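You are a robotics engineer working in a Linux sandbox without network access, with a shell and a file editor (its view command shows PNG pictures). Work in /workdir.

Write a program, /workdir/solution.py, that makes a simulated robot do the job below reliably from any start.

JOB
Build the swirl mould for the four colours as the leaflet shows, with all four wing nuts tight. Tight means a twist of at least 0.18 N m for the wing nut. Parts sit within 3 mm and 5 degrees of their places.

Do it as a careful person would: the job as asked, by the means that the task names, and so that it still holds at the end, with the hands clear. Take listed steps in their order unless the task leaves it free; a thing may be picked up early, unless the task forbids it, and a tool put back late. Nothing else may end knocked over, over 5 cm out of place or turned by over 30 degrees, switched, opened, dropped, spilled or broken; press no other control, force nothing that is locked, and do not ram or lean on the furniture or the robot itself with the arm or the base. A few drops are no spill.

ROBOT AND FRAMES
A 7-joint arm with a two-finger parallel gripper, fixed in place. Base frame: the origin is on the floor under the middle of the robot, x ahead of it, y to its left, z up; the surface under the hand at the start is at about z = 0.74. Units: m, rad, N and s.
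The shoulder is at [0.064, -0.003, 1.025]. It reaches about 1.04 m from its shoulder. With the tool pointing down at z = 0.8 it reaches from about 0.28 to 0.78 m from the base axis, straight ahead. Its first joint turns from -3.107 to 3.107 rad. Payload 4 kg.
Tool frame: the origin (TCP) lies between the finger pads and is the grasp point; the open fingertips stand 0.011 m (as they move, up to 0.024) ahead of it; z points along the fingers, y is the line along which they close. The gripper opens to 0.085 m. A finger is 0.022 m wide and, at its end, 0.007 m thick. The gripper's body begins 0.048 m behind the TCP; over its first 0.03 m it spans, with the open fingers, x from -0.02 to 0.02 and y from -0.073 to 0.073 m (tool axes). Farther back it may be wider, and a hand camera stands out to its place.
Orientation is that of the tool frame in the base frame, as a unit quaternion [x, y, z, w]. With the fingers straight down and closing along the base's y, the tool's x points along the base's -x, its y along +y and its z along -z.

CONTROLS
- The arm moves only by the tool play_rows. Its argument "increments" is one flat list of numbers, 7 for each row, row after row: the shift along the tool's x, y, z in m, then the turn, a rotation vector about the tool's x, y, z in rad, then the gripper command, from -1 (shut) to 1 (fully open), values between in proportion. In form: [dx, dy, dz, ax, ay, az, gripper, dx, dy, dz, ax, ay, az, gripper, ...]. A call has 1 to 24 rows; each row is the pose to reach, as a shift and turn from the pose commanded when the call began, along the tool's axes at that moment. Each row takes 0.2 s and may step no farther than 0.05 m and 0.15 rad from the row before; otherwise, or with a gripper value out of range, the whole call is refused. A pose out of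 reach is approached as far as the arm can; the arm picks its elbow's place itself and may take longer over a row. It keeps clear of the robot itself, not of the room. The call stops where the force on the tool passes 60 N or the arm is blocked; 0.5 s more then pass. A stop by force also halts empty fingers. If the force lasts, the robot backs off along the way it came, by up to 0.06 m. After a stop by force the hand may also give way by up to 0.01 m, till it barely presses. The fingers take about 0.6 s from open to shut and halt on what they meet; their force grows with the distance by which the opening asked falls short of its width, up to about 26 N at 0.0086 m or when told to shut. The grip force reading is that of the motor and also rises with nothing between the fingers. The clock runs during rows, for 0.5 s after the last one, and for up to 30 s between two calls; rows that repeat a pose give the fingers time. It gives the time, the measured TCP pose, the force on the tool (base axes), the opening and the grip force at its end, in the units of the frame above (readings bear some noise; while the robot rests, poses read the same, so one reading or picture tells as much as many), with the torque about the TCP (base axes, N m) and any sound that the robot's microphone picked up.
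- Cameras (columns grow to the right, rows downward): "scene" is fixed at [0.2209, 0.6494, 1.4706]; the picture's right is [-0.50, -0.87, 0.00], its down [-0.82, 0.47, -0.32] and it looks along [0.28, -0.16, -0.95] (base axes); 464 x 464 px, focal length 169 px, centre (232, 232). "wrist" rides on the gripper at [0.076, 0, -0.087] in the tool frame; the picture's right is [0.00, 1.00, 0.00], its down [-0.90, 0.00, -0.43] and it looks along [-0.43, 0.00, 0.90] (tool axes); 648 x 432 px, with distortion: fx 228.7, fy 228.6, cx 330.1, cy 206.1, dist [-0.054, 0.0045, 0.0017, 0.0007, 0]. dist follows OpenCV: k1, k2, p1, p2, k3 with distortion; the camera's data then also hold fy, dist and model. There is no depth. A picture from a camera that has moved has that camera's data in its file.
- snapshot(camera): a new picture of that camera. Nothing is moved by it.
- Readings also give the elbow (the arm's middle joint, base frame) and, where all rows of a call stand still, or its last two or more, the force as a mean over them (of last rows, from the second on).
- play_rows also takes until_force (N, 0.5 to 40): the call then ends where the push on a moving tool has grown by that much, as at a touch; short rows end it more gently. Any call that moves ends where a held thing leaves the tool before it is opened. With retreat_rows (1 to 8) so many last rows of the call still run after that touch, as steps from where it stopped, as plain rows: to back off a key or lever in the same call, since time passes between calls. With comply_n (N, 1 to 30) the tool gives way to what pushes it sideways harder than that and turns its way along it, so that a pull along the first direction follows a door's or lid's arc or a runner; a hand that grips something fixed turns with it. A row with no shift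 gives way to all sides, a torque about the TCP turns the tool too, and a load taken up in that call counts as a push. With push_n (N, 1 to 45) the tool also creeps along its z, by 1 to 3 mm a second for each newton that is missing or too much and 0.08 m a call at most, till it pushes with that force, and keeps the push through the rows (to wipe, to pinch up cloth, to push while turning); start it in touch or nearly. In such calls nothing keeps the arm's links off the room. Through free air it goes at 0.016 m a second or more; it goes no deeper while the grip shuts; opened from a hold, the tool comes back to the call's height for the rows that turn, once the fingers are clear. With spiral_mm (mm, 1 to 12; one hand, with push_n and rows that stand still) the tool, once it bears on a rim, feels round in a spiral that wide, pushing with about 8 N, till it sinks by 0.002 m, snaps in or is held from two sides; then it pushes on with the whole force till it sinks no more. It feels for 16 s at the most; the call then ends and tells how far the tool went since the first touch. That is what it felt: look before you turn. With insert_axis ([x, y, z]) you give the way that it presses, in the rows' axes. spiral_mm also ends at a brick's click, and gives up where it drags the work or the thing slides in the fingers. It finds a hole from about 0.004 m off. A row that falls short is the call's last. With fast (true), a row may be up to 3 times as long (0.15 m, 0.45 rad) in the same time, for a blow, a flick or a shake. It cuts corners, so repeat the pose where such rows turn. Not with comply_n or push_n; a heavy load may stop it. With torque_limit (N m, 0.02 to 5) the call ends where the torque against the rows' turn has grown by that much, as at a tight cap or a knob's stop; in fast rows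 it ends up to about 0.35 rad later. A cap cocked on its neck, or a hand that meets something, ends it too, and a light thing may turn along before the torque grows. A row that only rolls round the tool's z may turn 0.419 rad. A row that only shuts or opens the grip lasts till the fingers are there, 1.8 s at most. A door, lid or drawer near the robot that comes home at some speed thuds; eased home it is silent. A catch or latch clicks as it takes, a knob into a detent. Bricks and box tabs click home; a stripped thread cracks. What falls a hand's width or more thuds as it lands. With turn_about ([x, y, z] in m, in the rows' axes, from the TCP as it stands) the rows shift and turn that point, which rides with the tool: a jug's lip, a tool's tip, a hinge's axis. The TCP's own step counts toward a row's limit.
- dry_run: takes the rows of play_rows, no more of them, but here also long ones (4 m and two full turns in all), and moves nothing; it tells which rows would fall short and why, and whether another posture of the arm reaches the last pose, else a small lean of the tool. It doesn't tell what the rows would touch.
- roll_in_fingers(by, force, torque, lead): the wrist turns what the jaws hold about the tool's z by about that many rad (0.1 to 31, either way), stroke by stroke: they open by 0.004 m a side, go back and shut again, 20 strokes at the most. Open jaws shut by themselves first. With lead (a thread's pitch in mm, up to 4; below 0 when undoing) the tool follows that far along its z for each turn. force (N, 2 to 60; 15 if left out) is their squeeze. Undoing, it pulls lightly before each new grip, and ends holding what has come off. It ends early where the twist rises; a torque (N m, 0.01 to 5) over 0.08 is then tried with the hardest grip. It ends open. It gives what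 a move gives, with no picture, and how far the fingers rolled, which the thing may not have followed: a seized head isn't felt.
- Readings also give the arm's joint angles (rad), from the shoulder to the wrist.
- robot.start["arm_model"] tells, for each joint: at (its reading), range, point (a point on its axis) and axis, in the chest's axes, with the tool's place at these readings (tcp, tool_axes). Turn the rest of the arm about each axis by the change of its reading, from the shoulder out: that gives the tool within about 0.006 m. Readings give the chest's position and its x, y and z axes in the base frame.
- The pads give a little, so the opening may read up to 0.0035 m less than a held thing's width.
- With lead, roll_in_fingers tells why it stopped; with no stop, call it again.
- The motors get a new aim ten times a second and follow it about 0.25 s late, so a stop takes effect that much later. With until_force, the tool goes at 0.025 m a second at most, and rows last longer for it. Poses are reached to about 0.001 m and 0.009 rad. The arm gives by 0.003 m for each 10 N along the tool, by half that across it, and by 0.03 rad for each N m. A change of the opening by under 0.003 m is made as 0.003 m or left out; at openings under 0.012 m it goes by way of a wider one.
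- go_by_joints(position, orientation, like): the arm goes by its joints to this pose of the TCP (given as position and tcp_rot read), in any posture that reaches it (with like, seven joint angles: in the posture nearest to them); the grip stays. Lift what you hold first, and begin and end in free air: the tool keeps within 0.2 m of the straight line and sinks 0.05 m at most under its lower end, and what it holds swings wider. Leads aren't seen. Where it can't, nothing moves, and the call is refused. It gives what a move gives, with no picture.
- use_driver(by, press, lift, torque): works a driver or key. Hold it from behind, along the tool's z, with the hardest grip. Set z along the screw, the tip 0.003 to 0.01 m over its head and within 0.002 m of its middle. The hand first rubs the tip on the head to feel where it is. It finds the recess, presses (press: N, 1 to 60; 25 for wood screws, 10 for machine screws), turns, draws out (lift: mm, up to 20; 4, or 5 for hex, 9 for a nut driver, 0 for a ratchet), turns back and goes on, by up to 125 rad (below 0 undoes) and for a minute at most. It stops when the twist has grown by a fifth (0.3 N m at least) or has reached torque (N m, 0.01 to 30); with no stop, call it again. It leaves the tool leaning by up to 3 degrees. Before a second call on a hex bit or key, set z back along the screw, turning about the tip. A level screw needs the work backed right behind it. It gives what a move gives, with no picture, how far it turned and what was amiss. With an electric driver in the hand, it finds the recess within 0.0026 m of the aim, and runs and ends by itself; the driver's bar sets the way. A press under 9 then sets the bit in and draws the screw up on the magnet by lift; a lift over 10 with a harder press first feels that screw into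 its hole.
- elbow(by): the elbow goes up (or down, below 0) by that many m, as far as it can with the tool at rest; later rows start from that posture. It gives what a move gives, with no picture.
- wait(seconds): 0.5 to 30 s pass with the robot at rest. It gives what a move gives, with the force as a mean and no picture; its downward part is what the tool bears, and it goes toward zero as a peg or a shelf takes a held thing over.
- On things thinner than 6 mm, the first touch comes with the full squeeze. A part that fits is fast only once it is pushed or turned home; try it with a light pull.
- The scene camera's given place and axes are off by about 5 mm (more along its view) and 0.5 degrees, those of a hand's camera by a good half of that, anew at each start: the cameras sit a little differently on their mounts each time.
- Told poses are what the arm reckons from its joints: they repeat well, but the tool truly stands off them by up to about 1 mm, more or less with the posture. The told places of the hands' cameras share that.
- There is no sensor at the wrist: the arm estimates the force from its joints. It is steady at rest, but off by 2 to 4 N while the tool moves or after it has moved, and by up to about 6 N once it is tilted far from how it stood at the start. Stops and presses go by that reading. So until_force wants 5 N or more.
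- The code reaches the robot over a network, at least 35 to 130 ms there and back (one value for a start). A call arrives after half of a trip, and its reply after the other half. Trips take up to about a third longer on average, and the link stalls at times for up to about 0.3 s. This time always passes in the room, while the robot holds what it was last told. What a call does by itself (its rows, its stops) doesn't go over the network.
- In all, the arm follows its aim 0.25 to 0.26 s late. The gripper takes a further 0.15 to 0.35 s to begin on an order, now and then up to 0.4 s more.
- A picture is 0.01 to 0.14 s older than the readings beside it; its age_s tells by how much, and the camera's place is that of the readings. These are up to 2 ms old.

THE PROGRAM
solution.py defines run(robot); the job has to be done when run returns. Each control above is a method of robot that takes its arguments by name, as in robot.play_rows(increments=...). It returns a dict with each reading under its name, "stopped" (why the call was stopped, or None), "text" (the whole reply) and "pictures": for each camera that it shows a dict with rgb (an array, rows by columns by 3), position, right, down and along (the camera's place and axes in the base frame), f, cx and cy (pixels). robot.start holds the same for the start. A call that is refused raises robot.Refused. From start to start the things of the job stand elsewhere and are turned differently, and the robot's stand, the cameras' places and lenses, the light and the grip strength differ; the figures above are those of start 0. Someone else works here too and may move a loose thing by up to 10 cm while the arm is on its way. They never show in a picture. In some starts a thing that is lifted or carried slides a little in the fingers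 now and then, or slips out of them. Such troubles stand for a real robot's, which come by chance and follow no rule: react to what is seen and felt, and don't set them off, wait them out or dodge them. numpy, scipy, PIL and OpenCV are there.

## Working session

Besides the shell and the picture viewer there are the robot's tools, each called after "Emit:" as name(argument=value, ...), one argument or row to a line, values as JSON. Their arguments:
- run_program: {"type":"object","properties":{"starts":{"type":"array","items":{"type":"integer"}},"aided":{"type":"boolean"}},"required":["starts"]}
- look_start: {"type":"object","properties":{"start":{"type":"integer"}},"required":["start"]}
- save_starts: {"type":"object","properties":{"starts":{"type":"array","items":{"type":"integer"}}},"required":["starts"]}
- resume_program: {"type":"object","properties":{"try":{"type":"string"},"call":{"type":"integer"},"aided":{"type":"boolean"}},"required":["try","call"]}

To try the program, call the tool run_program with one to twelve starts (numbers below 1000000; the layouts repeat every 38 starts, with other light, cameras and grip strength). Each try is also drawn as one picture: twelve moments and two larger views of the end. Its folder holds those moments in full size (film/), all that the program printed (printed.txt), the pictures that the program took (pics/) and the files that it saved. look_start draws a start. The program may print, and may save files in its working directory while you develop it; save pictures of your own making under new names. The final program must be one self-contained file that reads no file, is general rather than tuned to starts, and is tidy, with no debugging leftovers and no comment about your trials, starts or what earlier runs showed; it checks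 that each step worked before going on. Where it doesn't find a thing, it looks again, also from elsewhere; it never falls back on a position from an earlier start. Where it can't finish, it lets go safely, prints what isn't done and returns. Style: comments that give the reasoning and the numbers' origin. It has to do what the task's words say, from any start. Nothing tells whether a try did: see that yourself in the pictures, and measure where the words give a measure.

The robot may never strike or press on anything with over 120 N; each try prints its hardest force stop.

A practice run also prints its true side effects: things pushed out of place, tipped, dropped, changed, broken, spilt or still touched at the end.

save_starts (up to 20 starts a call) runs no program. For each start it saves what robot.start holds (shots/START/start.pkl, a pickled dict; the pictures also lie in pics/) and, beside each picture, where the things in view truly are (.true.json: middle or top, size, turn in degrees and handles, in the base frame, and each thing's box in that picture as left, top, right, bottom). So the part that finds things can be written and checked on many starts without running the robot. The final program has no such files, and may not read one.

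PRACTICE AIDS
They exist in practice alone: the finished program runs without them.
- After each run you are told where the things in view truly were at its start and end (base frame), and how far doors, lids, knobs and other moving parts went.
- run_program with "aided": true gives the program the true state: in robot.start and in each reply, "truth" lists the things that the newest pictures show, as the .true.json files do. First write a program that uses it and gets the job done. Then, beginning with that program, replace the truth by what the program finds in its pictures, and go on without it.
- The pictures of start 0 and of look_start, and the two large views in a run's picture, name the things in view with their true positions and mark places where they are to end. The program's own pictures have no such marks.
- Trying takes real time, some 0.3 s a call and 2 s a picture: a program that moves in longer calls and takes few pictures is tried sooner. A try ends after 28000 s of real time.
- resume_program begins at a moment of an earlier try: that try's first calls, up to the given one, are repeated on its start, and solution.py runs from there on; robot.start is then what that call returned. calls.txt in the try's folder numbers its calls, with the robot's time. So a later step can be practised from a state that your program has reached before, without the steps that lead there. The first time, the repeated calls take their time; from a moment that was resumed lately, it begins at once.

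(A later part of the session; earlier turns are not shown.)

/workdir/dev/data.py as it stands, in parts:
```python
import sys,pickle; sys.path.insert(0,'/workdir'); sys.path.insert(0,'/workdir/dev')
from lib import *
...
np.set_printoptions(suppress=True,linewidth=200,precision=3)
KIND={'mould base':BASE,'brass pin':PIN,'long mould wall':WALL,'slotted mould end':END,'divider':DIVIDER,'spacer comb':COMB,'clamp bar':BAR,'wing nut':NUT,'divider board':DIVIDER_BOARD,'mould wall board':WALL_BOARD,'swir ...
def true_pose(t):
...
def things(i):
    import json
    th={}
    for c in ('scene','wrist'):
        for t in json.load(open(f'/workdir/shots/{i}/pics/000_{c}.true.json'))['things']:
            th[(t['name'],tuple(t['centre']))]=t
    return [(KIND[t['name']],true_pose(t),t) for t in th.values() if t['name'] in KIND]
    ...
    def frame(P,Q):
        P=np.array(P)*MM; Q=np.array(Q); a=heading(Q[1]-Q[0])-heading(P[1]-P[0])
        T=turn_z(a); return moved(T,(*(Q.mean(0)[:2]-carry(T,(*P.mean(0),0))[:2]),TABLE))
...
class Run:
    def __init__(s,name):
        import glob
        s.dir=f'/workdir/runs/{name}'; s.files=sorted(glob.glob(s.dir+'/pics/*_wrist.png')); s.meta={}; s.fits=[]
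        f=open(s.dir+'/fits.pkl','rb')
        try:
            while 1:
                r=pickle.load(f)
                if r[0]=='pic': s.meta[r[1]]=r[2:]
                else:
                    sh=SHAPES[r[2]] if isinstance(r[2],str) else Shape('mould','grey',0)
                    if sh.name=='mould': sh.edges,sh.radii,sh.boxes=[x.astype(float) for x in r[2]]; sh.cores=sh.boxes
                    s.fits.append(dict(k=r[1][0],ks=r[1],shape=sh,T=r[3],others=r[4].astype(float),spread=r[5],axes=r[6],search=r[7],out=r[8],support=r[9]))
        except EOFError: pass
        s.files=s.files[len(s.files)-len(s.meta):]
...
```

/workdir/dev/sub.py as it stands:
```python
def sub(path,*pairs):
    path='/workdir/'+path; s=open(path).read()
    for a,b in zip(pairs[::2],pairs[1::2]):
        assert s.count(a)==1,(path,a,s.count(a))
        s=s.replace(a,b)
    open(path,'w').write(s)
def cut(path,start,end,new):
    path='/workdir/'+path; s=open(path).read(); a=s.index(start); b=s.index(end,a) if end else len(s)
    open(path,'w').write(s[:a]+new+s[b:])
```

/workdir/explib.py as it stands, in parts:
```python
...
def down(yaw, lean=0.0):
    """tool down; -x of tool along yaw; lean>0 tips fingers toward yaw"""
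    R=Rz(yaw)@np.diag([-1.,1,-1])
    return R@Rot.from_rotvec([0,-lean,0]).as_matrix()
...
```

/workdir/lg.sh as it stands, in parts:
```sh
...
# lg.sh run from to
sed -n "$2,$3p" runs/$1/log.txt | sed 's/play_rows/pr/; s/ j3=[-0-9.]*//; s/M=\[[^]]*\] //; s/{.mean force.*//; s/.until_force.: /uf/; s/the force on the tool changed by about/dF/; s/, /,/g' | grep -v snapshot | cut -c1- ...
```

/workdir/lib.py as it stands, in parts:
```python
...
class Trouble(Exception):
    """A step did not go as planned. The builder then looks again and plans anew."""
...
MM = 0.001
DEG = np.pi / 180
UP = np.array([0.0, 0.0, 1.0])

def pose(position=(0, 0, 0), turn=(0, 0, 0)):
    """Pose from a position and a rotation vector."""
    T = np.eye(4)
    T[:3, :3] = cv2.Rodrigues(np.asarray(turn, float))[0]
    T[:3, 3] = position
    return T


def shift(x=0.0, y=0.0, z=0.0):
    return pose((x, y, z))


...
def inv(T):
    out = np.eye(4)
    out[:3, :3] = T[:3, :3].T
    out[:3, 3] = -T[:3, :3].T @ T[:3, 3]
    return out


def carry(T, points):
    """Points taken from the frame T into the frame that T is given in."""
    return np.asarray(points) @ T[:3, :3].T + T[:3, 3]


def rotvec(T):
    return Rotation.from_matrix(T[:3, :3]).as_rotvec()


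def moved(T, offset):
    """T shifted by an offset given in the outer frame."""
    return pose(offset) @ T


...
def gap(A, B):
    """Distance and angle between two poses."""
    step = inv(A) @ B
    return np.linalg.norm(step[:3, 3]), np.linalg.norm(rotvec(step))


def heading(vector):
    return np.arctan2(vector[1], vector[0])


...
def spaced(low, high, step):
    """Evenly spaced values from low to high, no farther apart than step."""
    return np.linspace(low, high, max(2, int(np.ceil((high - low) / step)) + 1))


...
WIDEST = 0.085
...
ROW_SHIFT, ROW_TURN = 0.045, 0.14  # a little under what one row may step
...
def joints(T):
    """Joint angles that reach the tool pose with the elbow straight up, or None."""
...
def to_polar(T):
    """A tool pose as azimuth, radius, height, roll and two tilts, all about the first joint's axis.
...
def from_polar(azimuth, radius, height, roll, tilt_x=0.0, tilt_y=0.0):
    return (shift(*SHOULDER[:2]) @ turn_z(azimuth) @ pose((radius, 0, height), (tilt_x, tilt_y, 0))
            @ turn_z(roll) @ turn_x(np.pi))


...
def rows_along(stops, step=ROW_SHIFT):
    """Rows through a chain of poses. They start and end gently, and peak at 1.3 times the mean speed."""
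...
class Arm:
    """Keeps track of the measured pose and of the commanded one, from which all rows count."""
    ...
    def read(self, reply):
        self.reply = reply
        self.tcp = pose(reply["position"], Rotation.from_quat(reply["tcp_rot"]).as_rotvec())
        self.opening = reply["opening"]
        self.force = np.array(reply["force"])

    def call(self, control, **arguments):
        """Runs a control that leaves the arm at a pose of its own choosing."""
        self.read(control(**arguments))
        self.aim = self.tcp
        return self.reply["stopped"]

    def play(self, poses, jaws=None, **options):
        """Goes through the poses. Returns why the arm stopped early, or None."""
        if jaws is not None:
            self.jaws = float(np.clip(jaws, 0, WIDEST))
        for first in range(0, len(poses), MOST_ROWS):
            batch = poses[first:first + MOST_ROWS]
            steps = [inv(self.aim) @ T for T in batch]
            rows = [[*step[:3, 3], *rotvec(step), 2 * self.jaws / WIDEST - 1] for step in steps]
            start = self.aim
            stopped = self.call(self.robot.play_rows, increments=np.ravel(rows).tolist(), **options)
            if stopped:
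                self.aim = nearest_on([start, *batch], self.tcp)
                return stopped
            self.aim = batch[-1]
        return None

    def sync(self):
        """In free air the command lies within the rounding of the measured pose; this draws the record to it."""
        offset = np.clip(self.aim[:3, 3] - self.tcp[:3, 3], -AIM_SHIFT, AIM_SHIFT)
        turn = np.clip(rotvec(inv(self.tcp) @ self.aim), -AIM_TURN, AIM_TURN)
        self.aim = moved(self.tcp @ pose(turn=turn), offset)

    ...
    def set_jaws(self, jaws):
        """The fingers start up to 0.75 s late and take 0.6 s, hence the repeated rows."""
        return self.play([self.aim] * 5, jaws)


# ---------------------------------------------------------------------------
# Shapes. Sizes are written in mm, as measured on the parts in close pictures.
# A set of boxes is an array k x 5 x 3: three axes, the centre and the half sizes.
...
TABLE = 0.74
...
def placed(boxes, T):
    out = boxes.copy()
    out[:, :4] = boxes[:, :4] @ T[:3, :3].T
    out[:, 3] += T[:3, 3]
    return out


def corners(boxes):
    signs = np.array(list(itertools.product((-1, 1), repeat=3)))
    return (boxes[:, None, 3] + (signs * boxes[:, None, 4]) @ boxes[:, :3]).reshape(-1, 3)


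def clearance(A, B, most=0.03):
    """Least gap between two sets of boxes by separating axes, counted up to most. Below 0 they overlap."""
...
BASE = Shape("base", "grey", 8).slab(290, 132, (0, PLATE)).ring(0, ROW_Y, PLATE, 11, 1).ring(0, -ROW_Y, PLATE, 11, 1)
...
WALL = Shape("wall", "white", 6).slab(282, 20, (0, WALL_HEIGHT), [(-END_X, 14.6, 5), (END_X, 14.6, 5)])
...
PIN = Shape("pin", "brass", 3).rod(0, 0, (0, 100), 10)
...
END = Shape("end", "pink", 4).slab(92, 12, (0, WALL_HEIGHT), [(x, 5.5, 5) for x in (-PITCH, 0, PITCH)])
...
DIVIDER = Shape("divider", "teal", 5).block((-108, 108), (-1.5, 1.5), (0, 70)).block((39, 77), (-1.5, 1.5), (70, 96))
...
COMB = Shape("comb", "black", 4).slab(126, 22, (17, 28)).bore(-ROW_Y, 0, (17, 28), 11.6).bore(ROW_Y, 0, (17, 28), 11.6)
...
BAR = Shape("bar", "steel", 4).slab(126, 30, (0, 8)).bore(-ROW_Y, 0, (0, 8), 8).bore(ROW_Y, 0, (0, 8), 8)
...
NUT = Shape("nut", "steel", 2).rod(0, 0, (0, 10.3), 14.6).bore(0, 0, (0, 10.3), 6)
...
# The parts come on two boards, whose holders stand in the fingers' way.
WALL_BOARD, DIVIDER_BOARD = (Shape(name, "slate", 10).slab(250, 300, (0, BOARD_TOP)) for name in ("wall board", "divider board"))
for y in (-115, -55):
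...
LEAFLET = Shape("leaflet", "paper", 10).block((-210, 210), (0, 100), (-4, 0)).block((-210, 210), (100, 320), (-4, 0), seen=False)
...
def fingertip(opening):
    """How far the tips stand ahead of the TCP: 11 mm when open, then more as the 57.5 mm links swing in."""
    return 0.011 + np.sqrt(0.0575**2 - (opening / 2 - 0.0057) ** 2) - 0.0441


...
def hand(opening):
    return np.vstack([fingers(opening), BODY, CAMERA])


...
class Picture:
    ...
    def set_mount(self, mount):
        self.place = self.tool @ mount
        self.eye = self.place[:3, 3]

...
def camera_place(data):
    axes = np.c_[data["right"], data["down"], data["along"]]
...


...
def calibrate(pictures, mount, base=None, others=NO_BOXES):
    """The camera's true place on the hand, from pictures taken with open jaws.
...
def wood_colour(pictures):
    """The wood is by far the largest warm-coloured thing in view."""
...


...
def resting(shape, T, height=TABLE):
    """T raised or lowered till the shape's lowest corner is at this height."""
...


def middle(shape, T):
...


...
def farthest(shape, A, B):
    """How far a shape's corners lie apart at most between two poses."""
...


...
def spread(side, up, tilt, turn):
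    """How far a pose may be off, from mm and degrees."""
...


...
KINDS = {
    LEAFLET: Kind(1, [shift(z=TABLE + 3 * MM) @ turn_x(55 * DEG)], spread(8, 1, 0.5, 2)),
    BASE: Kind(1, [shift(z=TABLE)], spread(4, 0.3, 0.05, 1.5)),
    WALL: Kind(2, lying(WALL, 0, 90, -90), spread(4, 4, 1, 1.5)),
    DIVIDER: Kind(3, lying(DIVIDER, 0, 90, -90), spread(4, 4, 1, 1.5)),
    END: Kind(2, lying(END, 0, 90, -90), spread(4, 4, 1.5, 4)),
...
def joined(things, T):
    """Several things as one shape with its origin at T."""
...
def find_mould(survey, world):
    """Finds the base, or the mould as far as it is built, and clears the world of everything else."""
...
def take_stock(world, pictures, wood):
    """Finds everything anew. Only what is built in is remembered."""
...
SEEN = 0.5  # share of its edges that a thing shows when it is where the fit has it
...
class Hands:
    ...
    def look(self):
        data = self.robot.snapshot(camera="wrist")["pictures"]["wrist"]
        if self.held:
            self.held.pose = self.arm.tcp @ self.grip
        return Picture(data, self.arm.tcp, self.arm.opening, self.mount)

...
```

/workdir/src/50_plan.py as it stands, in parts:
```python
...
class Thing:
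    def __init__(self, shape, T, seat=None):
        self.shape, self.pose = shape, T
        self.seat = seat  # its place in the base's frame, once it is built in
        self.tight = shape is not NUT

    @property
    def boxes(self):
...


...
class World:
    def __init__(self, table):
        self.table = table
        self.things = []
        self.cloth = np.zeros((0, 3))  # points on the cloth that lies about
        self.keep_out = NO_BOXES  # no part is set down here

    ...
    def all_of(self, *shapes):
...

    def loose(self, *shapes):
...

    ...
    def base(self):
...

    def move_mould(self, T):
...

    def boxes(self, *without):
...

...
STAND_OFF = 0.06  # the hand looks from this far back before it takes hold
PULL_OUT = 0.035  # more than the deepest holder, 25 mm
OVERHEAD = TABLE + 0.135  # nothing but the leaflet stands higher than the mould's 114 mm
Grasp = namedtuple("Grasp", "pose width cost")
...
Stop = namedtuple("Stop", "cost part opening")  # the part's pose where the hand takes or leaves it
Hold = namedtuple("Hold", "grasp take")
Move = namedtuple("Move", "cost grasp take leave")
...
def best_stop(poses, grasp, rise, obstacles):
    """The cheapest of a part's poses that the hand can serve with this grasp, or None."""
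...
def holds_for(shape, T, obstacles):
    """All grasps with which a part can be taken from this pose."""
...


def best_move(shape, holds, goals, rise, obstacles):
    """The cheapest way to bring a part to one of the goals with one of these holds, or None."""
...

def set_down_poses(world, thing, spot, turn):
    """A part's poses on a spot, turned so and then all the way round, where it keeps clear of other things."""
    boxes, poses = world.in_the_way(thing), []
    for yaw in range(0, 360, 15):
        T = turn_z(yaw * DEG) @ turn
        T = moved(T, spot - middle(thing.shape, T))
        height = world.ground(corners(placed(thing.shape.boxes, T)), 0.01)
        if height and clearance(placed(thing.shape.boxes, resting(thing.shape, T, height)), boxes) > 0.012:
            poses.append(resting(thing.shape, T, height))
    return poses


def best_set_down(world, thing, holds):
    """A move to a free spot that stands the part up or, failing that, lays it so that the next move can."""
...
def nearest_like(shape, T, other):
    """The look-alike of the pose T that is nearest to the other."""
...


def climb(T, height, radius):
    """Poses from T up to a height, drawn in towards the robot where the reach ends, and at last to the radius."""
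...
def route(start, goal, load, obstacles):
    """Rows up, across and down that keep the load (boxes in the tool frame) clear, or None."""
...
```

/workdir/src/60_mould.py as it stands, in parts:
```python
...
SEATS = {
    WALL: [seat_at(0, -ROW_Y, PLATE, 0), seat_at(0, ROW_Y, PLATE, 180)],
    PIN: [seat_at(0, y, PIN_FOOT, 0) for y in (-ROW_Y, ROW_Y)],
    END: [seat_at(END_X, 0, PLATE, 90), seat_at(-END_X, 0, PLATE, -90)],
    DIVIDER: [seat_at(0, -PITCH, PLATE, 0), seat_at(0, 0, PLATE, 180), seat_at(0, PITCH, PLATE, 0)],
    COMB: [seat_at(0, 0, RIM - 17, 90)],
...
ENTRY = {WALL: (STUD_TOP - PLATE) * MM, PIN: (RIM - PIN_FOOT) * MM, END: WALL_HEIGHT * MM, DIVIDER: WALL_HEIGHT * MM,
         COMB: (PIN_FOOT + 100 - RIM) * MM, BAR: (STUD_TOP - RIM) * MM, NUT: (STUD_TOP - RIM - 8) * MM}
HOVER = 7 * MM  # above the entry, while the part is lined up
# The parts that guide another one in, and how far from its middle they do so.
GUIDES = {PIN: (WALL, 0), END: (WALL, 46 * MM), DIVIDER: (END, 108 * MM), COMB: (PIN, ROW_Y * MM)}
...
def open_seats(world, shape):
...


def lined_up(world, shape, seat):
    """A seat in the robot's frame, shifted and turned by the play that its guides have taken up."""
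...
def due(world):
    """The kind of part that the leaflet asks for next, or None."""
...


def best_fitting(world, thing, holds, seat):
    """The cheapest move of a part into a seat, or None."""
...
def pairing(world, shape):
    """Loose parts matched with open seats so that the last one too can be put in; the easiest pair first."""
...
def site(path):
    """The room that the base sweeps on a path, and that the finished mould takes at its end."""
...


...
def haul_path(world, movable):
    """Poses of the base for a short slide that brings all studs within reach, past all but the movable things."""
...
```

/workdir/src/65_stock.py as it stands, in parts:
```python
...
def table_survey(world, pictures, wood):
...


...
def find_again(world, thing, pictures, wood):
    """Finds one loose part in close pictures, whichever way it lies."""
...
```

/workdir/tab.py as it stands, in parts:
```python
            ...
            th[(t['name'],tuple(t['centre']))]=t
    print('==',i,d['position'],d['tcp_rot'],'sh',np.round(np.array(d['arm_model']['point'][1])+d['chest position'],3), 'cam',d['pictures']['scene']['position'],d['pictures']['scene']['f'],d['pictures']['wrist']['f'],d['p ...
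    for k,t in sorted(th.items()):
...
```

```bash
cd /workdir; grep -o 'j3=[-0-9.]*' runs/015_start0/log.txt | cut -c4- | awk 'NR%5==0' | tr '\n' ' '; echo; cat dev/nut2.py dev/nut4.py; grep -n "elbow\|go_by" -r runs/*/log.txt | head -5; grep -o "#[0-9]* play_rows.*torque_limit.*" runs/02[01]_start0/log.txt | cut -c1-330 | tail -4
```

```text
0.595 0.396 0.764 0.195 -0.016 -0.119 0.311 0.291 -0.318 0.38 -0.112 -0.316 -0.305 0.0 0.031 -0.609 -0.007 -0.014 -0.045 -0.288 0.03 -0.293 -0.295 -0.058 -0.38 0.312 0.094 0.086 0.101 0.101 -0.089 0.248 
def run(robot):
    robot=Spy(robot); h=load_state(robot,'/workdir/runs/016_start0/stateB.pkl'); w=h.world
    h.grip,k=pickle.load(open('/workdir/runs/016_start0/held.pkl','rb')); h.taken=h.grip; h.held=t=w.things[k]
    seat=open_seats(w,NUT)[0]
    # roll so that the last joint has room
    best=min((turn_z(a*DEG) for a in range(0,360,10)),key=lambda S:abs(to_polar(w.base.pose@seat@S@inv(h.grip))[3]-90*DEG))
    h.travel(moved(w.base.pose@seat@best,(ENTRY[NUT]+HOVER+0.015)*UP)@inv(h.grip))
    home=h.line_up(seat,best,np.zeros(3))
    log('home',fmt(home),'entry',home[2,3]+ENTRY[NUT],h.arm.reply['joint angles'])
    pickle.dump((h.grip,k,home),open('held.pkl','wb')); save_state(h,'stateC.pkl')
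    log(h.sink(home[2,3]+ENTRY[NUT]-0.006), fmt(h.arm.tcp@h.grip)); log(h.arm.reply['text'])
    h.look()
    h.arm.play([h.arm.aim]*5,push_n=5); log(fmt(h.arm.tcp@h.grip)); log(h.arm.reply['text'])
    h.arm.aim=at_height(h.arm.aim,h.arm.tcp[2,3])
    for k in range(2):
        h.arm.play([h.arm.aim@turn_z(a*0.2) for a in range(1,9)],push_n=5); log(fmt(h.arm.tcp@h.grip)); log(h.arm.reply['text'])
        h.arm.aim=at_height(h.arm.aim,h.arm.tcp[2,3])
    h.look()
def run(robot):
    robot=Spy(robot); h=load_state(robot,'/workdir/runs/017_start0/stateC.pkl'); w=h.world; a=h.arm
    h.grip,k,home=pickle.load(open('/workdir/runs/017_start0/held.pkl','rb')); h.taken=h.grip; h.held=t=w.things[k]
    a.aim=a.tcp
    def roll(by,jaws,lead=0,step=0.4,**k):
        n=int(np.ceil(abs(by)/step))
        s=a.play([a.aim@turn_z(by*i/n)@shift(z=lead*by*i/n/2/np.pi) for i in range(1,n+1)],jaws,**k)
        log('     j7',a.reply['joint angles'][6],'lag',round(rotvec(inv(a.tcp)@a.aim)[2],4)); return s
    for i in range(9):
        a.set_jaws(0.046)
        j7=a.reply['joint angles'][6]; back=np.floor((3.25-j7)/np.pi)*np.pi
        roll(-back,None); a.set_jaws(0)
        j7=a.reply['joint angles'][6]
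        s=roll(min(2*np.pi,j7+np.pi),None,1*MM,torque_limit=0.35)
        if s: log(a.reply['text']); break
    robot.wait(seconds=1); h.look()
    for i in range(12):
        roll(0.05,None,0); 
        if a.reply.get('sound'): log(a.reply['text'])
    h.look()
    a.set_jaws(0.046); h.look()
runs/017_start0/log.txt:23:elbow: [0.3759, 0.177, 1.239]
runs/017_start0/log.txt:39:elbow: [0.3759, 0.177, 1.239]
runs/017_start0/log.txt:53:elbow: [0.3571, 0.2029, 1.2429]
runs/017_start0/log.txt:67:elbow: [0.3419, 0.23, 1.2361]
runs/018_start0/log.txt:11:elbow: [0.3339, 0.2401, 1.2351]
runs/020_start0/log.txt:#326 play_rows 16 {'torque_limit': 0.35} t=542.4 p=[0.6178, 0.3704, 0.8675] F=[-5.8, 0.5, 1.4] M=[0.09, -0.38, -0.01] op=0.0347 ff=25.9 j3=0.639  
runs/020_start0/log.txt:#330 play_rows 16 {'torque_limit': 0.35} t=553.6 p=[0.6187, 0.3698, 0.8673] F=[-1.5, 1.3, 1.3] M=[-0.13, -0.16, -0.07] op=0.0347 ff=25.3 j3=0.379 stopped in row 9: the torque grew by the amount asked; the commanded pose is now the measured one {'stopped in row 9': 'the torque grew by the amount asked; the
runs/021_start0/log.txt:#326 play_rows 16 {'torque_limit': 0.3} t=539.6 p=[0.6188, 0.3699, 0.868] F=[-3.1, 1.3, 0.9] M=[-0.12, -0.3, -0.14] op=0.0173 ff=1.0 j3=0.873  
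runs/021_start0/log.txt:#330 play_rows 16 {'torque_limit': 0.3} t=551.1 p=[0.6194, 0.3706, 0.8678] F=[-0.5, 3.5, 1.9] M=[-0.16, -0.38, 0.16] op=0.016 ff=10.7 j3=0.733 stopped in row 12: the torque grew by the amount asked; the commanded pose is now the measured one {'stopped in row 12': 'the torque grew by the amount asked; the 
```

```bash
cd /workdir; cat > src/70_hands.py <<'EOF'
# ---------------------------------------------------------------------------
# Handling: look, take, carry, slide home, screw down.
# ---------------------------------------------------------------------------

TOUCH = 7  # N; the force reading is off by up to 4 N on the move
CREEP = 8 * MM  # rows this short end gently at a touch
HUB, PAST_WINGS = 14.6 * MM, 46 * MM  # openings: on a nut's barrel, and clear of its wings at any turn
TWIST = 0.45  # N m; 0.18 is asked for, and the reading's noise is about 0.07
ROLL_STEP = 0.2  # faster rolls make the arm swing its elbow


class Hands:
    def __init__(self, robot):
        self.robot = robot
        self.arm = Arm(robot)
        self.mount = inv(self.arm.tcp) @ camera_place(robot.start["pictures"]["wrist"])
        self.world = None
        self.held = self.grasp = None
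        self.grip = self.taken = None  # the held thing's pose in the tool frame: as last seen, and as taken
        self.release = WIDEST  # the opening that there is room for where the hand last went in

    def look(self):
        data = self.robot.snapshot(camera="wrist")["pictures"]["wrist"]
        if self.held:
            self.held.pose = self.arm.tcp @ self.grip
        return Picture(data, self.arm.tcp, self.arm.opening, self.mount)

    def load(self, opening):
        """Boxes of the hand and of what it holds, in the tool frame."""
        return np.vstack([placed(self.held.shape.boxes, self.grip), hand(self.grasp.width)]) if self.held else hand(opening)

    def follow(self, rows, jaws=None):
        """A move through free air, which has to arrive."""
        stopped = self.arm.play(rows, jaws)
        if stopped or np.any(np.greater(gap(self.arm.tcp, rows[-1]), (4 * MM, 2 * DEG))):
            self.arm.aim = self.arm.aim if stopped else self.arm.tcp
            raise Trouble(f"the arm did not get where it should ({stopped or 'it fell short'})")
        self.arm.sync()

    def go(self, target, jaws=None, step=ROW_SHIFT):
        self.follow(rows_along([self.arm.aim, target], step), jaws)

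    def travel(self, goal, jaws=None):
        rows = route(self.arm.aim, goal, self.load(max(self.arm.jaws, jaws or 0)), self.world.obstacles(self.held))
        if not rows:
            raise Trouble("there is no clear way")
        self.follow(rows, jaws)
        if abs(self.arm.reply["joint angles"][2]) > 0.35:  # rolling swings the elbow out, but plans have it straight up
            self.arm.call(self.robot.elbow, by=0.2)

    def locate(self, thing, picture):
        """One picture tells little of depth, so the thing keeps its height and tilt."""
        found = fit(thing.shape, thing.pose, [picture], self.world.boxes(thing), spread(2, 0.2, 0.2, 2), search=8)
        if found.support < SEEN:
            raise Trouble(f"the {thing.shape.name} is not where it was")
        thing.pose = found.pose

    def holding(self):
        return -2.2 * MM < self.arm.opening - self.grasp.width < 2.2 * MM

    def locate_held(self, picture):
        """A held part sits as it was taken, unless the picture agrees clearly better with its having slid."""
        shape, others = self.held.shape, self.world.boxes(self.held)
        pads_at = picture.tool @ shift(z=fingertip(picture.opening) - 8 * MM)

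        def attempt(slide, turn, search):
            play = [slide * MM, 0.3 * MM, slide * MM, 0.4 * DEG, turn * DEG, 0.4 * DEG]
            return fit(shape, picture.tool @ self.taken, [picture], others, play, pads_at, search)

        found, slid = attempt(0.6, 0.3, 4), attempt(3, 3, 14)
        if slid.support > found.support + 0.1:
            found, self.taken = slid, inv(picture.tool) @ slid.pose
        if found.support < SEEN or not self.holding():
            raise Trouble(f"the {shape.name} has moved in the fingers")
        self.held.pose, self.grip = found.pose, inv(picture.tool) @ found.pose

    def locate_mould(self, picture, parts=()):
        """Fits the mould as a whole, then each of these parts within its play."""
        world = self.world
        built = world.built()
        T = pose((*world.base.pose[:2, 3], TABLE), heading(world.base.pose[:3, 0]) * UP)
        found = fit(joined(built, world.base.pose), T, [picture], world.boxes(*built), spread(2, 0.4, 0.05, 1))
        if found.support < SEEN:
            raise Trouble("the mould is not where it was")
        world.move_mould(found.pose)
        for thing in parts:
            T = nearest_like(thing.shape, world.base.pose @ thing.seat, thing.pose)
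            found = fit(thing.shape, T, [picture], world.boxes(thing), spread(0.7, 0.05, 0.05, 0.4), search=4)
            if found.support > SEEN and found.count > 15:
                thing.pose = found.pose

    def locate_nut(self, nut, picture):
        """A nut on its stud may stand at any turn and height. Returns how far it is above the bar."""
        self.locate_mould(picture)
        seat, others = self.world.base.pose @ nut.seat, self.world.boxes(nut)
        found = max((fit(NUT, seat @ pose(z * MM * UP, spin * DEG * UP), [picture], others, spread(0.5, 2, 1, 10), search=5)
                     for z in (0, 3, 6) for spin in range(0, 180, 20)), key=lambda one: one.support)
        if found.support < SEEN:
            raise Trouble("the nut is not on its stud")
        nut.pose = found.pose
        return nut.pose[2, 3] - seat[2, 3]

    def reach_in(self, tool, what):
        self.go(tool @ shift(z=-0.035))
        if self.arm.go(tool, step=CREEP, until_force=TOUCH) and gap(self.arm.tcp, tool)[0] > 2.5 * MM:
            raise Trouble(f"the fingers met something on their way to the {what.name}")

    def take(self, thing, move):
        thing.pose, self.grasp, self.release = move.take.part, move.grasp, move.take.opening
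        self.travel(thing.pose @ move.grasp.pose @ shift(z=-STAND_OFF), self.release)
        self.locate(thing, self.look())
        tool = thing.pose @ move.grasp.pose
        self.reach_in(tool, thing.shape)
        self.arm.set_jaws(0)
        if not self.holding():
            raise Trouble(f"the fingers missed the {thing.shape.name}")
        # The pads square the part up; along them it stays where the arm found it.
        off = inv(self.arm.tcp) @ tool
        self.held = thing
        self.grip = self.taken = pose(off[:3, 3] * (1, 0, 1), rotvec(off) * (0, 1, 0)) @ inv(move.grasp.pose)

    def lift(self, height):
        self.go(moved(self.arm.aim, height * UP), step=0.015)

    def let_go(self, opening):
        if self.held:
            self.held.pose, self.held = self.arm.tcp @ self.grip, None
        self.release = opening
        self.arm.set_jaws(opening)
        self.go(self.arm.aim @ shift(z=-STAND_OFF), step=0.02)

    def sink(self, height, pushes=1):
        """Lowers the held part's origin to a height, pushing on past so many touches. Tells if it got there."""
        for _ in range(pushes):
            above = (self.arm.tcp @ self.grip)[2, 3] - height
            self.arm.go(moved(self.arm.aim, -(above + 1.5 * MM) * UP), step=CREEP, until_force=TOUCH)
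            if not self.holding():
                raise Trouble(f"the {self.held.shape.name} slipped out of the fingers")
            if (self.arm.tcp @ self.grip)[2, 3] < height + 2 * MM:
                return True
        return False

    def set_down(self, leave):
        thing = self.held
        self.travel(moved(leave.part, PULL_OUT * UP) @ inv(self.grip))
        self.locate_held(self.look())
        self.go(moved(leave.part, 0.01 * UP) @ inv(self.grip))
        if not self.sink(leave.part[2, 3]) and (self.arm.tcp @ self.grip)[2, 3] > leave.part[2, 3] + 4 * MM:
            raise Trouble(f"something lies where the {thing.shape.name} was to be set down")
        self.let_go(leave.opening)
        if thing.pose[2, 2] > 0.85:  # it has tipped upright
            ground = corners(placed(thing.shape.boxes, leave.part))[:, 2].min()
            thing.pose = resting(thing.shape, pose(thing.pose[:3, 3], heading(thing.pose[:3, 0]) * UP), ground)

    def line_up(self, seat, same, nudge):
        """Brings the held part over its seat. Both show in the same picture, so the camera's errors cancel."""
        shape = self.held.shape
        guides = self.world.built(GUIDES[shape][0]) if shape in GUIDES else []
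        for _ in range(4):
            picture = self.look()
            self.locate_held(picture)
            self.locate_mould(picture, guides)
            home = moved(lined_up(self.world, shape, seat), nudge)
            target = moved(home, (ENTRY[shape] + HOVER) * UP) @ same
            far, angle = gap(self.held.pose, target)
            if angle > 0.5 * DEG:
                self.go(target @ inv(self.grip))
                continue
            # The arm aims in steps of half a degree. What is left of the turn is evened out about the part's foot.
            foot = inv(same)[:3, 3]
            offset = carry(target, foot) - carry(self.held.pose, foot)
            if np.hypot(*offset[:2]) > 0.5 * MM or offset[2] < -3 * MM:
                self.go(moved(self.arm.aim, self.arm.tcp[:3, 3] + offset - self.arm.aim[:3, 3]))
            if far < 3 * MM:
                break
        return home @ same

    def slide_in(self, seat, leave):
        """Lines the held part up and lowers it into its seat. Where it catches, it tries a little aside."""
        shape = self.held.shape
        same = inv(self.world.base.pose @ seat) @ leave.part
        depth = ENTRY[shape] - (THREAD if shape is NUT else 0)
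        self.travel(moved(leave.part, (ENTRY[shape] + HOVER + 0.015) * UP) @ inv(self.grip))
        for x, y in [(0, 0), (0, 0), (1, 0), (-1, 0), (0, 1), (0, -1), (1, 1), (-1, -1), (1, -1), (-1, 1)]:
            home = self.line_up(seat, same, self.world.base.pose[:3, :3] @ (x, y, 0) * 0.9 * MM)
            entry = home[2, 3] + ENTRY[shape]
            # A long part that catches at one end turns in the fingers without any force to speak of, so each stage is looked at.
            if all(self.sink(entry - stage, pushes) and self.steady() for stage, pushes in ((7 * MM, 1), (depth, 3))):
                return
            self.lift(entry + HOVER - (self.arm.tcp @ self.grip)[2, 3])
        raise Trouble(f"the {shape.name} does not go in")

    def steady(self):
        before = self.grip
        self.locate_held(self.look())
        return farthest(self.held.shape, before, self.grip) < 3 * MM

    def roll_to(self, T, roll, deeper=0.0, **options):
        """Rolls the tool, which stands at T but for its roll. Returns why it stopped early, or None."""
        start = to_polar(self.arm.aim)[3]
        shares = spaced(0, 1, ROLL_STEP / max(abs(roll - start), ROLL_STEP))[1:]
        azimuth, radius, height = to_polar(T)[:3]
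        return self.arm.play([from_polar(azimuth, radius, height - share * deeper, start + share * (roll - start))
                              for share in shares], **options)

    def screw_down(self, nut):
        """Turns a nut in half turns, till it has twice in a row resisted with the twist asked.

        The jaws shut on the barrel, so that the wings lie between the pads and can't slip past them.
        Clockwise is towards a smaller roll.
        """
        self.release = PAST_WINGS
        centre = self.world.base.pose @ nut.seat
        azimuth, radius = to_polar(centre)[:2]
        self.travel(from_polar(azimuth, radius, centre[2, 3] + 0.09, self.stroke_start(heading(nut.pose[:3, 0]) - azimuth)), PAST_WINGS)
        self.locate_nut(nut, self.look())
        azimuth, radius = to_polar(nut.pose)[:2]
        tool = from_polar(azimuth, radius, centre[2, 3] + 3.5 * MM + fingertip(HUB), self.stroke_start(heading(nut.pose[:3, 0]) - azimuth))
        self.roll_to(self.arm.aim, to_polar(tool)[3])
        self.reach_in(tool, NUT)
        turned, stops = 0.0, 0
        while stops < 2:
            self.arm.set_jaws(0)
            if abs(self.arm.opening - HUB) > 3 * MM or turned > 9 * 2 * np.pi:
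                raise Trouble("the nut does not turn down")
            start = to_polar(self.arm.tcp)[3]
            stopped = self.roll_to(tool, -np.pi / 2, 0.8 * MM, torque_limit=TWIST)
            if stopped and "torque" not in stopped:
                raise Trouble(f"turning the nut ended early ({stopped})")
            end = to_polar(self.arm.tcp)[3]
            turned += start - end
            # The wings lag by up to 30 degrees before they meet the pads, and the arm gives about as much again.
            stops = 0 if not stopped else stops + 1 if start - end < 90 * DEG else 1
            self.arm.aim = self.arm.tcp if stopped else self.arm.aim
            self.arm.set_jaws(PAST_WINGS)
            if stops < 2:
                self.roll_to(tool, self.stroke_start(end + (25 * DEG if stopped else 0)))
        self.let_go(PAST_WINGS)
        if self.locate_nut(nut, self.look()) > 2.5 * MM:
            raise Trouble("the nut has jammed above the bar")
        nut.tight = True

    @staticmethod
    def stroke_start(roll):
        """The roll, or the one half a turn on, that leaves at least 70 degrees to turn."""
        return (roll + 20 * DEG) % np.pi - 20 * DEG


EOF
cat > src/80_builder.py <<'EOF'
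# ---------------------------------------------------------------------------
# The job: look round, then one step after the other, each planned from what was last seen.
# ---------------------------------------------------------------------------

LOOKOUT = 1.05  # the fingers pass over the leaflet's top, 0.27 m above the table


class Builder(Hands):
    def __init__(self, robot):
        super().__init__(robot)
        self.rounds = 0
        self.wood = None
        self.overview = []  # pictures that show where the table ends

    def find_table(self):
        """First sight of the table. The hand starts rolled close to its stop, so it turns the short way."""
        azimuth, radius, height = to_polar(self.arm.tcp)[:3]
        self.go(from_polar(azimuth, radius, max(height, LOOKOUT), np.sign(self.arm.reply["joint angles"][6]) * np.pi / 2))
        scene = self.robot.snapshot(camera="scene")["pictures"]["scene"]
        self.overview += [Picture(scene, self.arm.tcp, self.arm.opening, inv(self.arm.tcp) @ camera_place(scene)), self.look()]
        self.world = World(find_table(self.overview, [wood_colour([picture]) for picture in self.overview]))

    def sweep(self, radius, height, roll):
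        """Pictures along an arc over the table, drawn in where the room's walls are near. Each round has other places."""
        load, obstacles = self.load(WIDEST), self.world.obstacles(self.held)
        turns = np.linspace(-52, 52, 6) + (0, 7, -7)[self.rounds % 3]
        azimuths = heading(self.world.table[:3, 0]) + turns * DEG
        pictures = []
        for azimuth in azimuths[::1 if to_polar(self.arm.tcp)[0] < azimuths.mean() else -1]:
            options = (from_polar(azimuth, drawn_in, height, roll) for drawn_in in np.arange(radius, 0.33, -0.03))
            for T in options:
                if joints(T) is not None and clearance(placed(load, T), obstacles, 0.06) > 0.05:
                    self.travel(T, None if self.held else WIDEST)
                    pictures.append(self.look())
                    pictures[-1].hand = np.vstack([placed(load[:-len(hand(WIDEST))], self.arm.tcp), pictures[-1].hand])
                    break
        return pictures

    def look_round(self):
        """Two sweeps, with the camera on either side of the hand, and from them all that is on the table."""
        if not self.world:
            self.find_table()
        world, first = self.world, not self.world.things
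        height = LOOKOUT if first or self.held else LOOKOUT - 0.07
        roll = np.copysign(np.pi / 2, to_polar(self.arm.tcp)[3])
        self.rounds += 1
        pictures = []
        for radius, roll in ((0.42, roll), (0.62, -roll)):
            pictures += self.sweep(radius, height, roll)
            if not pictures:
                raise Trouble("there is no room to look round")
            if first:
                self.wood = wood_colour(pictures)
                world.table = find_table(self.overview + pictures,
                                         [wood_colour([picture]) for picture in self.overview] + [self.wood] * len(pictures))
        if first:
            find_mould(table_survey(world, pictures, self.wood), world)
            self.mount = calibrate(pictures, self.mount, world.base.pose)
            for picture in pictures:
                picture.set_mount(self.mount)
        take_stock(world, pictures, self.wood, self.held)

    def look_from_both_sides(self, point):
        """Two pictures of a place, from as low and near as there is room for."""
        azimuth, radius = to_polar(pose(point))[:2]
        obstacles = self.world.obstacles()
        rolls = np.linspace(1, -1, 7) * np.copysign(80 * DEG, to_polar(self.arm.tcp)[3])
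        for above, back in sorted(itertools.product(np.arange(0.06, 0.22, 0.02), np.arange(0, 0.32, 0.02)), key=sum):
            poses = [from_polar(azimuth, radius - np.copysign(back, radius - 0.45), point[2] + above, roll) for roll in rolls]
            if all(joints(T) is not None and clearance(placed(hand(WIDEST), T), obstacles) > 0.025 for T in poses):
                self.travel(poses[0], WIDEST)
                first = self.look()
                self.follow(rows_along(poses))
                return [first, self.look()]
        raise Trouble("there is no room for a closer look")

    def holds_on(self, thing):
        """Has a close look at a loose part, and tells how it can be taken."""
        point = (*middle(thing.shape, thing.pose)[:2], corners(thing.boxes)[:, 2].max())
        find_again(self.world, thing, self.look_from_both_sides(np.array(point)), self.wood)
        return holds_for(thing.shape, thing.pose, self.world.obstacles(thing))

    def carry_on(self, thing, holds, seats):
        """Brings a part into the first of these seats that it can, or else to a free spot. Tells if it found a way."""
        moves = ((best_fitting(self.world, thing, holds, seat), seat) for seat in seats)
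        move, seat = next((option for option in moves if option[0]), (None, None))
        if not move and thing.shape is not DIVIDER:  # a divider can't stand by itself
            move = best_set_down(self.world, thing, holds)
        if not move:
            return False
        if not self.held:
            self.take(thing, move)
            self.lift(PULL_OUT)
        if seat is None:
            self.set_down(move.leave)
        else:
            self.slide_in(seat, move.leave)
            thing.seat = seat
            self.let_go(move.leave.opening)
            self.locate_mould(self.look(), self.world.built(*GUIDES_ALL))
        return True

    def haul(self, path):
        """Slides the mould along a path by its first wall."""
        world = self.world
        wall = world.built(WALL)[0]
        obstacles = world.obstacles(wall, world.base)
        goal = path[-1] @ inv(world.base.pose) @ wall.pose
        move = best_move(WALL, holds_for(WALL, wall.pose, obstacles), [goal], 0.01, obstacles, turned=False)
        if not move:
            raise Trouble("the mould can't be held to slide it")
        self.take(wall, move)
        self.held = None
        tool = inv(path[0]) @ self.arm.aim
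        self.arm.play([T @ tool for T in path], until_force=25)
        world.move_mould(self.arm.tcp @ inv(tool))
        self.let_go(move.leave.opening)
        self.locate_mould(self.look(), [wall])

    def step(self):
        """Does the next thing that is to be done. Tells if there was one."""
        world, shape = self.world, due(self.world)
        if self.held:
            self.locate_held(self.look())
            seats = open_seats(world, shape) if self.held.shape is shape else []
            if not self.carry_on(self.held, [Hold(self.grasp, Stop(0, None, None))], seats):
                raise Trouble(f"there is no place for the {self.held.shape.name}")
            return True
        for nut in world.built(NUT):
            if not nut.tight:
                self.screw_down(nut)
                return True
        if shape is None:
            return False
        # The small parts may lie where the mould has to pass, or where its walls would keep the hand from them.
        path = haul_path(world, world.loose(COMB, NUT))
        world.keep_out = site(path)
        for thing in world.loose(COMB, NUT) if shape is WALL else []:
            if clearance(thing.boxes, world.keep_out, 0.05) < CROWDED and not thing.cleared:
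                thing.cleared = True
                if self.carry_on(thing, self.holds_on(thing), []):
                    return True
        if len(path) > 1 and len(world.built()) > 1:
            self.haul(haul_path(world, []))
            return True
        for thing, seat in pairing(world, shape):
            if self.carry_on(thing, self.holds_on(thing), [seat] + open_seats(world, shape)):
                return True
        raise Trouble(f"no {shape.name} is found that can be taken")

    def back_off(self):
        """From wherever a step ended, out into free air."""
        arm = self.arm
        if self.held and not self.holding():
            self.held = None
        if not self.held and arm.tcp[2, 3] < OVERHEAD + 0.03:
            arm.set_jaws(self.release)
            arm.go(arm.aim @ shift(z=-STAND_OFF), step=0.02)
        arm.play(rows_along(climb(arm.aim, TABLE + 0.22, 0.6), 0.02))


EOF
cat > src/90_run.py <<'EOF'
MOST_TROUBLES, MOST_STEPS = 10, 60


def run(robot):
    builder = Builder(robot)
    for _ in range(MOST_TROUBLES):
        try:
            builder.look_round()
            for _ in range(MOST_STEPS):
                if not builder.step():
                    break
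            break
        except Trouble as trouble:
            print(f"Looking again, since {trouble}.")
            builder.back_off()
    builder.back_off()
EOF
python - <<'EOF'
import sys; sys.path.insert(0,'/workdir/dev')
from sub import *
sub('src/60_mould.py','HOVER = 7 * MM','THREAD = 6 * MM  # a nut slides on till it is this far above the bar\nCROWDED = 0.04  # nearer to a wall than this, the hand hardly gets at a small part\nHOVER = 7 * MM')
sub('src/50_plan.py','        self.tight = shape is not NUT\n','        self.tight = shape is not NUT\n        self.cleared = False  # whether it has been looked to that it is out of the mould\'s way\n')
sub('src/80_builder.py','self.world.built(*GUIDES_ALL)','self.world.built(WALL, PIN, END)',
'''        goal = path[-1] @ inv(world.base.pose) @ wall.pose
        move = best_move(WALL, holds_for(WALL, wall.pose, obstacles), [goal], 0.01, obstacles, turned=False)
        if not move:
            raise Trouble("the mould can't be held to slide it")
''','''        moves = []
        for grasp, take in holds_for(WALL, wall.pose, obstacles):
            leave = best_stop((path[-1] @ inv(path[0]) @ take.part)[None], grasp, 0.01, obstacles)
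            moves += [Move(grasp.cost + take.cost + leave.cost, grasp, take, leave)] if leave else []
        if not moves:
            raise Trouble("the mould can't be held to slide it")
        move = min(moves, key=lambda move: move.cost)
''')
EOF
cat > dev/aid.py <<'EOF'

import pickle, time, sys, traceback
LOG=open('log.txt','w')
def log(*a):
    print(*a,file=LOG,flush=True)
KIND={'mould base':BASE,'brass pin':PIN,'long mould wall':WALL,'slotted mould end':END,'divider':DIVIDER,'spacer comb':COMB,'clamp bar':BAR,'wing nut':NUT,'divider board':DIVIDER_BOARD,'mould wall board':WALL_BOARD,'swirl mould leaflet':LEAFLET}
def fmt(T): return f"{np.round(T[:3,3]/MM,1).tolist()} {np.round(rotvec(T)/DEG,1).tolist()}"
TRUTH={}
class Spy:
    def __init__(s,robot):
        s.r=robot; s.start=robot.start; s.Refused=robot.Refused; s.n=0; s.truth=[]; s.t=0
    def __getattr__(s,name):
        f=getattr(s.r,name)
        def g(**k):
            o=f(**k); s.n+=1
            if name=='snapshot':
                tr=o.get('truth',[]); s.truth=tr['things'] if isinstance(tr,dict) else tr
                log(f'#{s.n} snapshot')
            elif name=='dry_run': log(f'#{s.n} dry',o['text'])
            else:
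                s.t=o['time_s']
                kk={a:b for a,b in k.items() if a!='increments'}
                log(f"#{s.n} {name} {len(k.get('increments',[]))//7} {kk or ''} t={o['time_s']} p={o['position']} F={o['force']} M={o['ft_torque']} op={o['opening']} ff={o['finger_force']} j3={o['joint angles'][2]} {(o['stopped'] or '')[:90]}",{a:b for a,b in o.items() if a not in('stopped','text','time_s','position','tcp_rot','force','ft_torque','opening','finger_force','joint angles','elbow','chest position','chest axes','pictures','truth') and not a.startswith(('joints allow','stopped in','mean force'))} or '')
            return o
        return g
_fit=fit; FITS=open('fits.pkl','wb'); NPIC=[0]; QUIET=[0]
_look=Hands.look
def look(self):
    p=_look(self); NPIC[0]+=1; p.k=NPIC[0]
    pickle.dump(('pic',p.k,p.tool,p.opening,self.mount,self.robot.n,self.robot.truth),FITS); FITS.flush()
    return p
Hands.look=look
def fit(shape,T,pictures,others,spread,axes=None,search=6,**k):
    f=_fit(shape,T,pictures,others,spread,axes,search,**k)
    if len(pictures)<3 and not QUIET[0] and hasattr(pictures[0],'k'):
        log(f'   fit {shape.name} p{pictures[0].k} n={f.count} s={f.support:.2f} d={fmt(inv(T)@f.pose)}')
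        pickle.dump(('fit',[p.k for p in pictures],shape.name if shape.name!='mould' else (shape.edges.astype(np.float32),shape.radii.astype(np.float32),shape.cores),T,others.astype(np.float32),spread,axes,search,f.pose,f.support),FITS); FITS.flush()
    return f
_find=find
def find(*a,**k):
    QUIET[0]+=1
    try: return _find(*a,**k)
    finally: QUIET[0]-=1
def freeze(w):
    return dict(table=w.table,cloth=w.cloth,keep_out=w.keep_out,things=[(t.shape.name,t.pose,None if t.seat is None else (-1 if t.shape is BASE else [s is t.seat for s in SEATS[t.shape]].index(True)),t.tight,t.cleared) for t in w.things])
def thaw(d):
    w=World(d['table']); w.cloth=d['cloth']; w.keep_out=d['keep_out']; S={s.name:s for s in KIND.values()}
    for n,T,k,tight,cl in d['things']:
        t=Thing(S[n],T); t.seat=None if k is None else np.eye(4) if k<0 else SEATS[S[n]][k]; t.tight=tight; t.cleared=cl; w.things.append(t)
    return w
def save_state(h,tag):
    if not h.world: return
    d=dict(world=freeze(h.world),mount=h.mount,aim=h.arm.aim,tcp=h.arm.tcp,jaws=h.arm.jaws,n=h.robot.n,wood=h.wood,rounds=h.rounds,release=h.release,grip=h.grip,taken=h.taken,grasp=h.grasp and tuple(h.grasp),held=h.world.things.index(h.held) if h.held in h.world.things else None,k=NPIC[0])
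    pickle.dump(('state',h.robot.n,tag,d),FITS); FITS.flush()
def load_state(h,run,n):
    f=open(f'/workdir/runs/{run}/fits.pkl','rb')
    while 1:
        r=pickle.load(f)
        if r[0]=='state' and r[1]==n: break
    d=r[3]; h.world=thaw(d['world']); h.arm.aim=d['aim']; h.arm.jaws=d['jaws']; h.robot.n=n
    for k in ('mount','wood','rounds','release','grip','taken'): setattr(h,k,d[k])
    h.grasp=d['grasp'] and Grasp(*d['grasp']); h.held=None if d['held'] is None else h.world.things[d['held']]
def wrap_method(name,before=None,after=None,quiet=0):
    f=getattr(Builder,name)
    def g(self,*a,**k):
        if before: before(self,*a)
        QUIET[0]+=quiet
        try: o=f(self,*a,**k)
        finally: QUIET[0]-=quiet
        if after: after(self,o,*a)
        return o
    setattr(Builder,name,g)
def lean(T): return round(np.degrees(np.arccos(np.clip(-T[2,2],-1,1))))
def verror(h,t):
    c=[x for x in h.robot.truth if KIND.get(x['name']) is t.shape]
    if not c: return ''
    m=middle(t.shape,t.pose); x=min(c,key=lambda x:np.linalg.norm(m-x['centre']))
    return f"err={np.round((m-x['centre'])/MM,1).tolist()} tilt {x['tilt']}/{np.degrees(np.arccos(np.clip(t.pose[2,2],-1,1))):.0f} yaw {x['yaw']}/{heading(t.pose[:3,0])/DEG:.1f}"
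wrap_method('step',lambda h:(save_state(h,'step'),log(f'=== STEP call {h.robot.n} t={h.robot.t} built {len(h.world.built())}')))
wrap_method('look_round',lambda h:(save_state(h,'round'),log(f'=== ROUND call {h.robot.n}')),lambda h,o:log('=== STOCK',' '.join(f'{s.name}:{len(h.world.all_of(s))}' for s in KIND.values() if len(h.world.all_of(s))!=(KINDS[s].count if s in KINDS else 1)) or 'complete'))
wrap_method('back_off',lambda h:(save_state(h,'back'),log(f'=== BACK call {h.robot.n}',repr(sys.exception()))))
wrap_method('holds_on',None,lambda h,o,t:log('=== holds',t.shape.name,len(o),verror(h,t)))
wrap_method('take',lambda h,t,m:log('=== take',t.shape.name,'lean',lean(m.take.part@m.grasp.pose),lean(m.leave.part@m.grasp.pose),'w',m.grasp.width,'open',round(m.take.opening,4),round(m.leave.opening,4),'cost',round(m.cost,2)))
wrap_method('set_down',lambda h,l:log('=== set_down',fmt(l.part)))
wrap_method('haul',lambda h,p:log('=== haul',np.round(gap(p[0],p[-1]),3)))
wrap_method('locate_nut',None,lambda h,o,t,p:log('=== nut height',round(o/MM,1),verror(h,t)),1)
_run=None
def main(robot):
    try: job(Spy(robot))
    except Exception: log(traceback.format_exc()); print(traceback.format_exc()[-600:])
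EOF
cat > build.sh <<'EOF'
#!/bin/bash
# build.sh                  -> the final program
# build.sh dev/x.py [...]   -> program + logging + development files
cd /workdir
cat src/*.py > lib.py
if [ -z "$1" ]; then cp lib.py solution.py; else (sed 's/^def run(robot)/def job(robot)/' lib.py; cat dev/aid.py "$@"; echo; echo 'run=main') > solution.py; fi
python -c "import ast;ast.parse(open('solution.py').read())" && wc -l solution.py
EOF
echo "" > dev/full.py
cat > dev/quick.py <<'EOF'
# screw down only the first nut
_sd=Builder.screw_down
def screw_down(self,nut):
    if any(t.tight for t in self.world.built(NUT)): nut.tight=True
    else: _sd(self,nut)
Builder.screw_down=screw_down
EOF
./build.sh dev/quick.py; python -m pyflakes solution.py 2>/dev/null | head
```

```text
1914 solution.py
```

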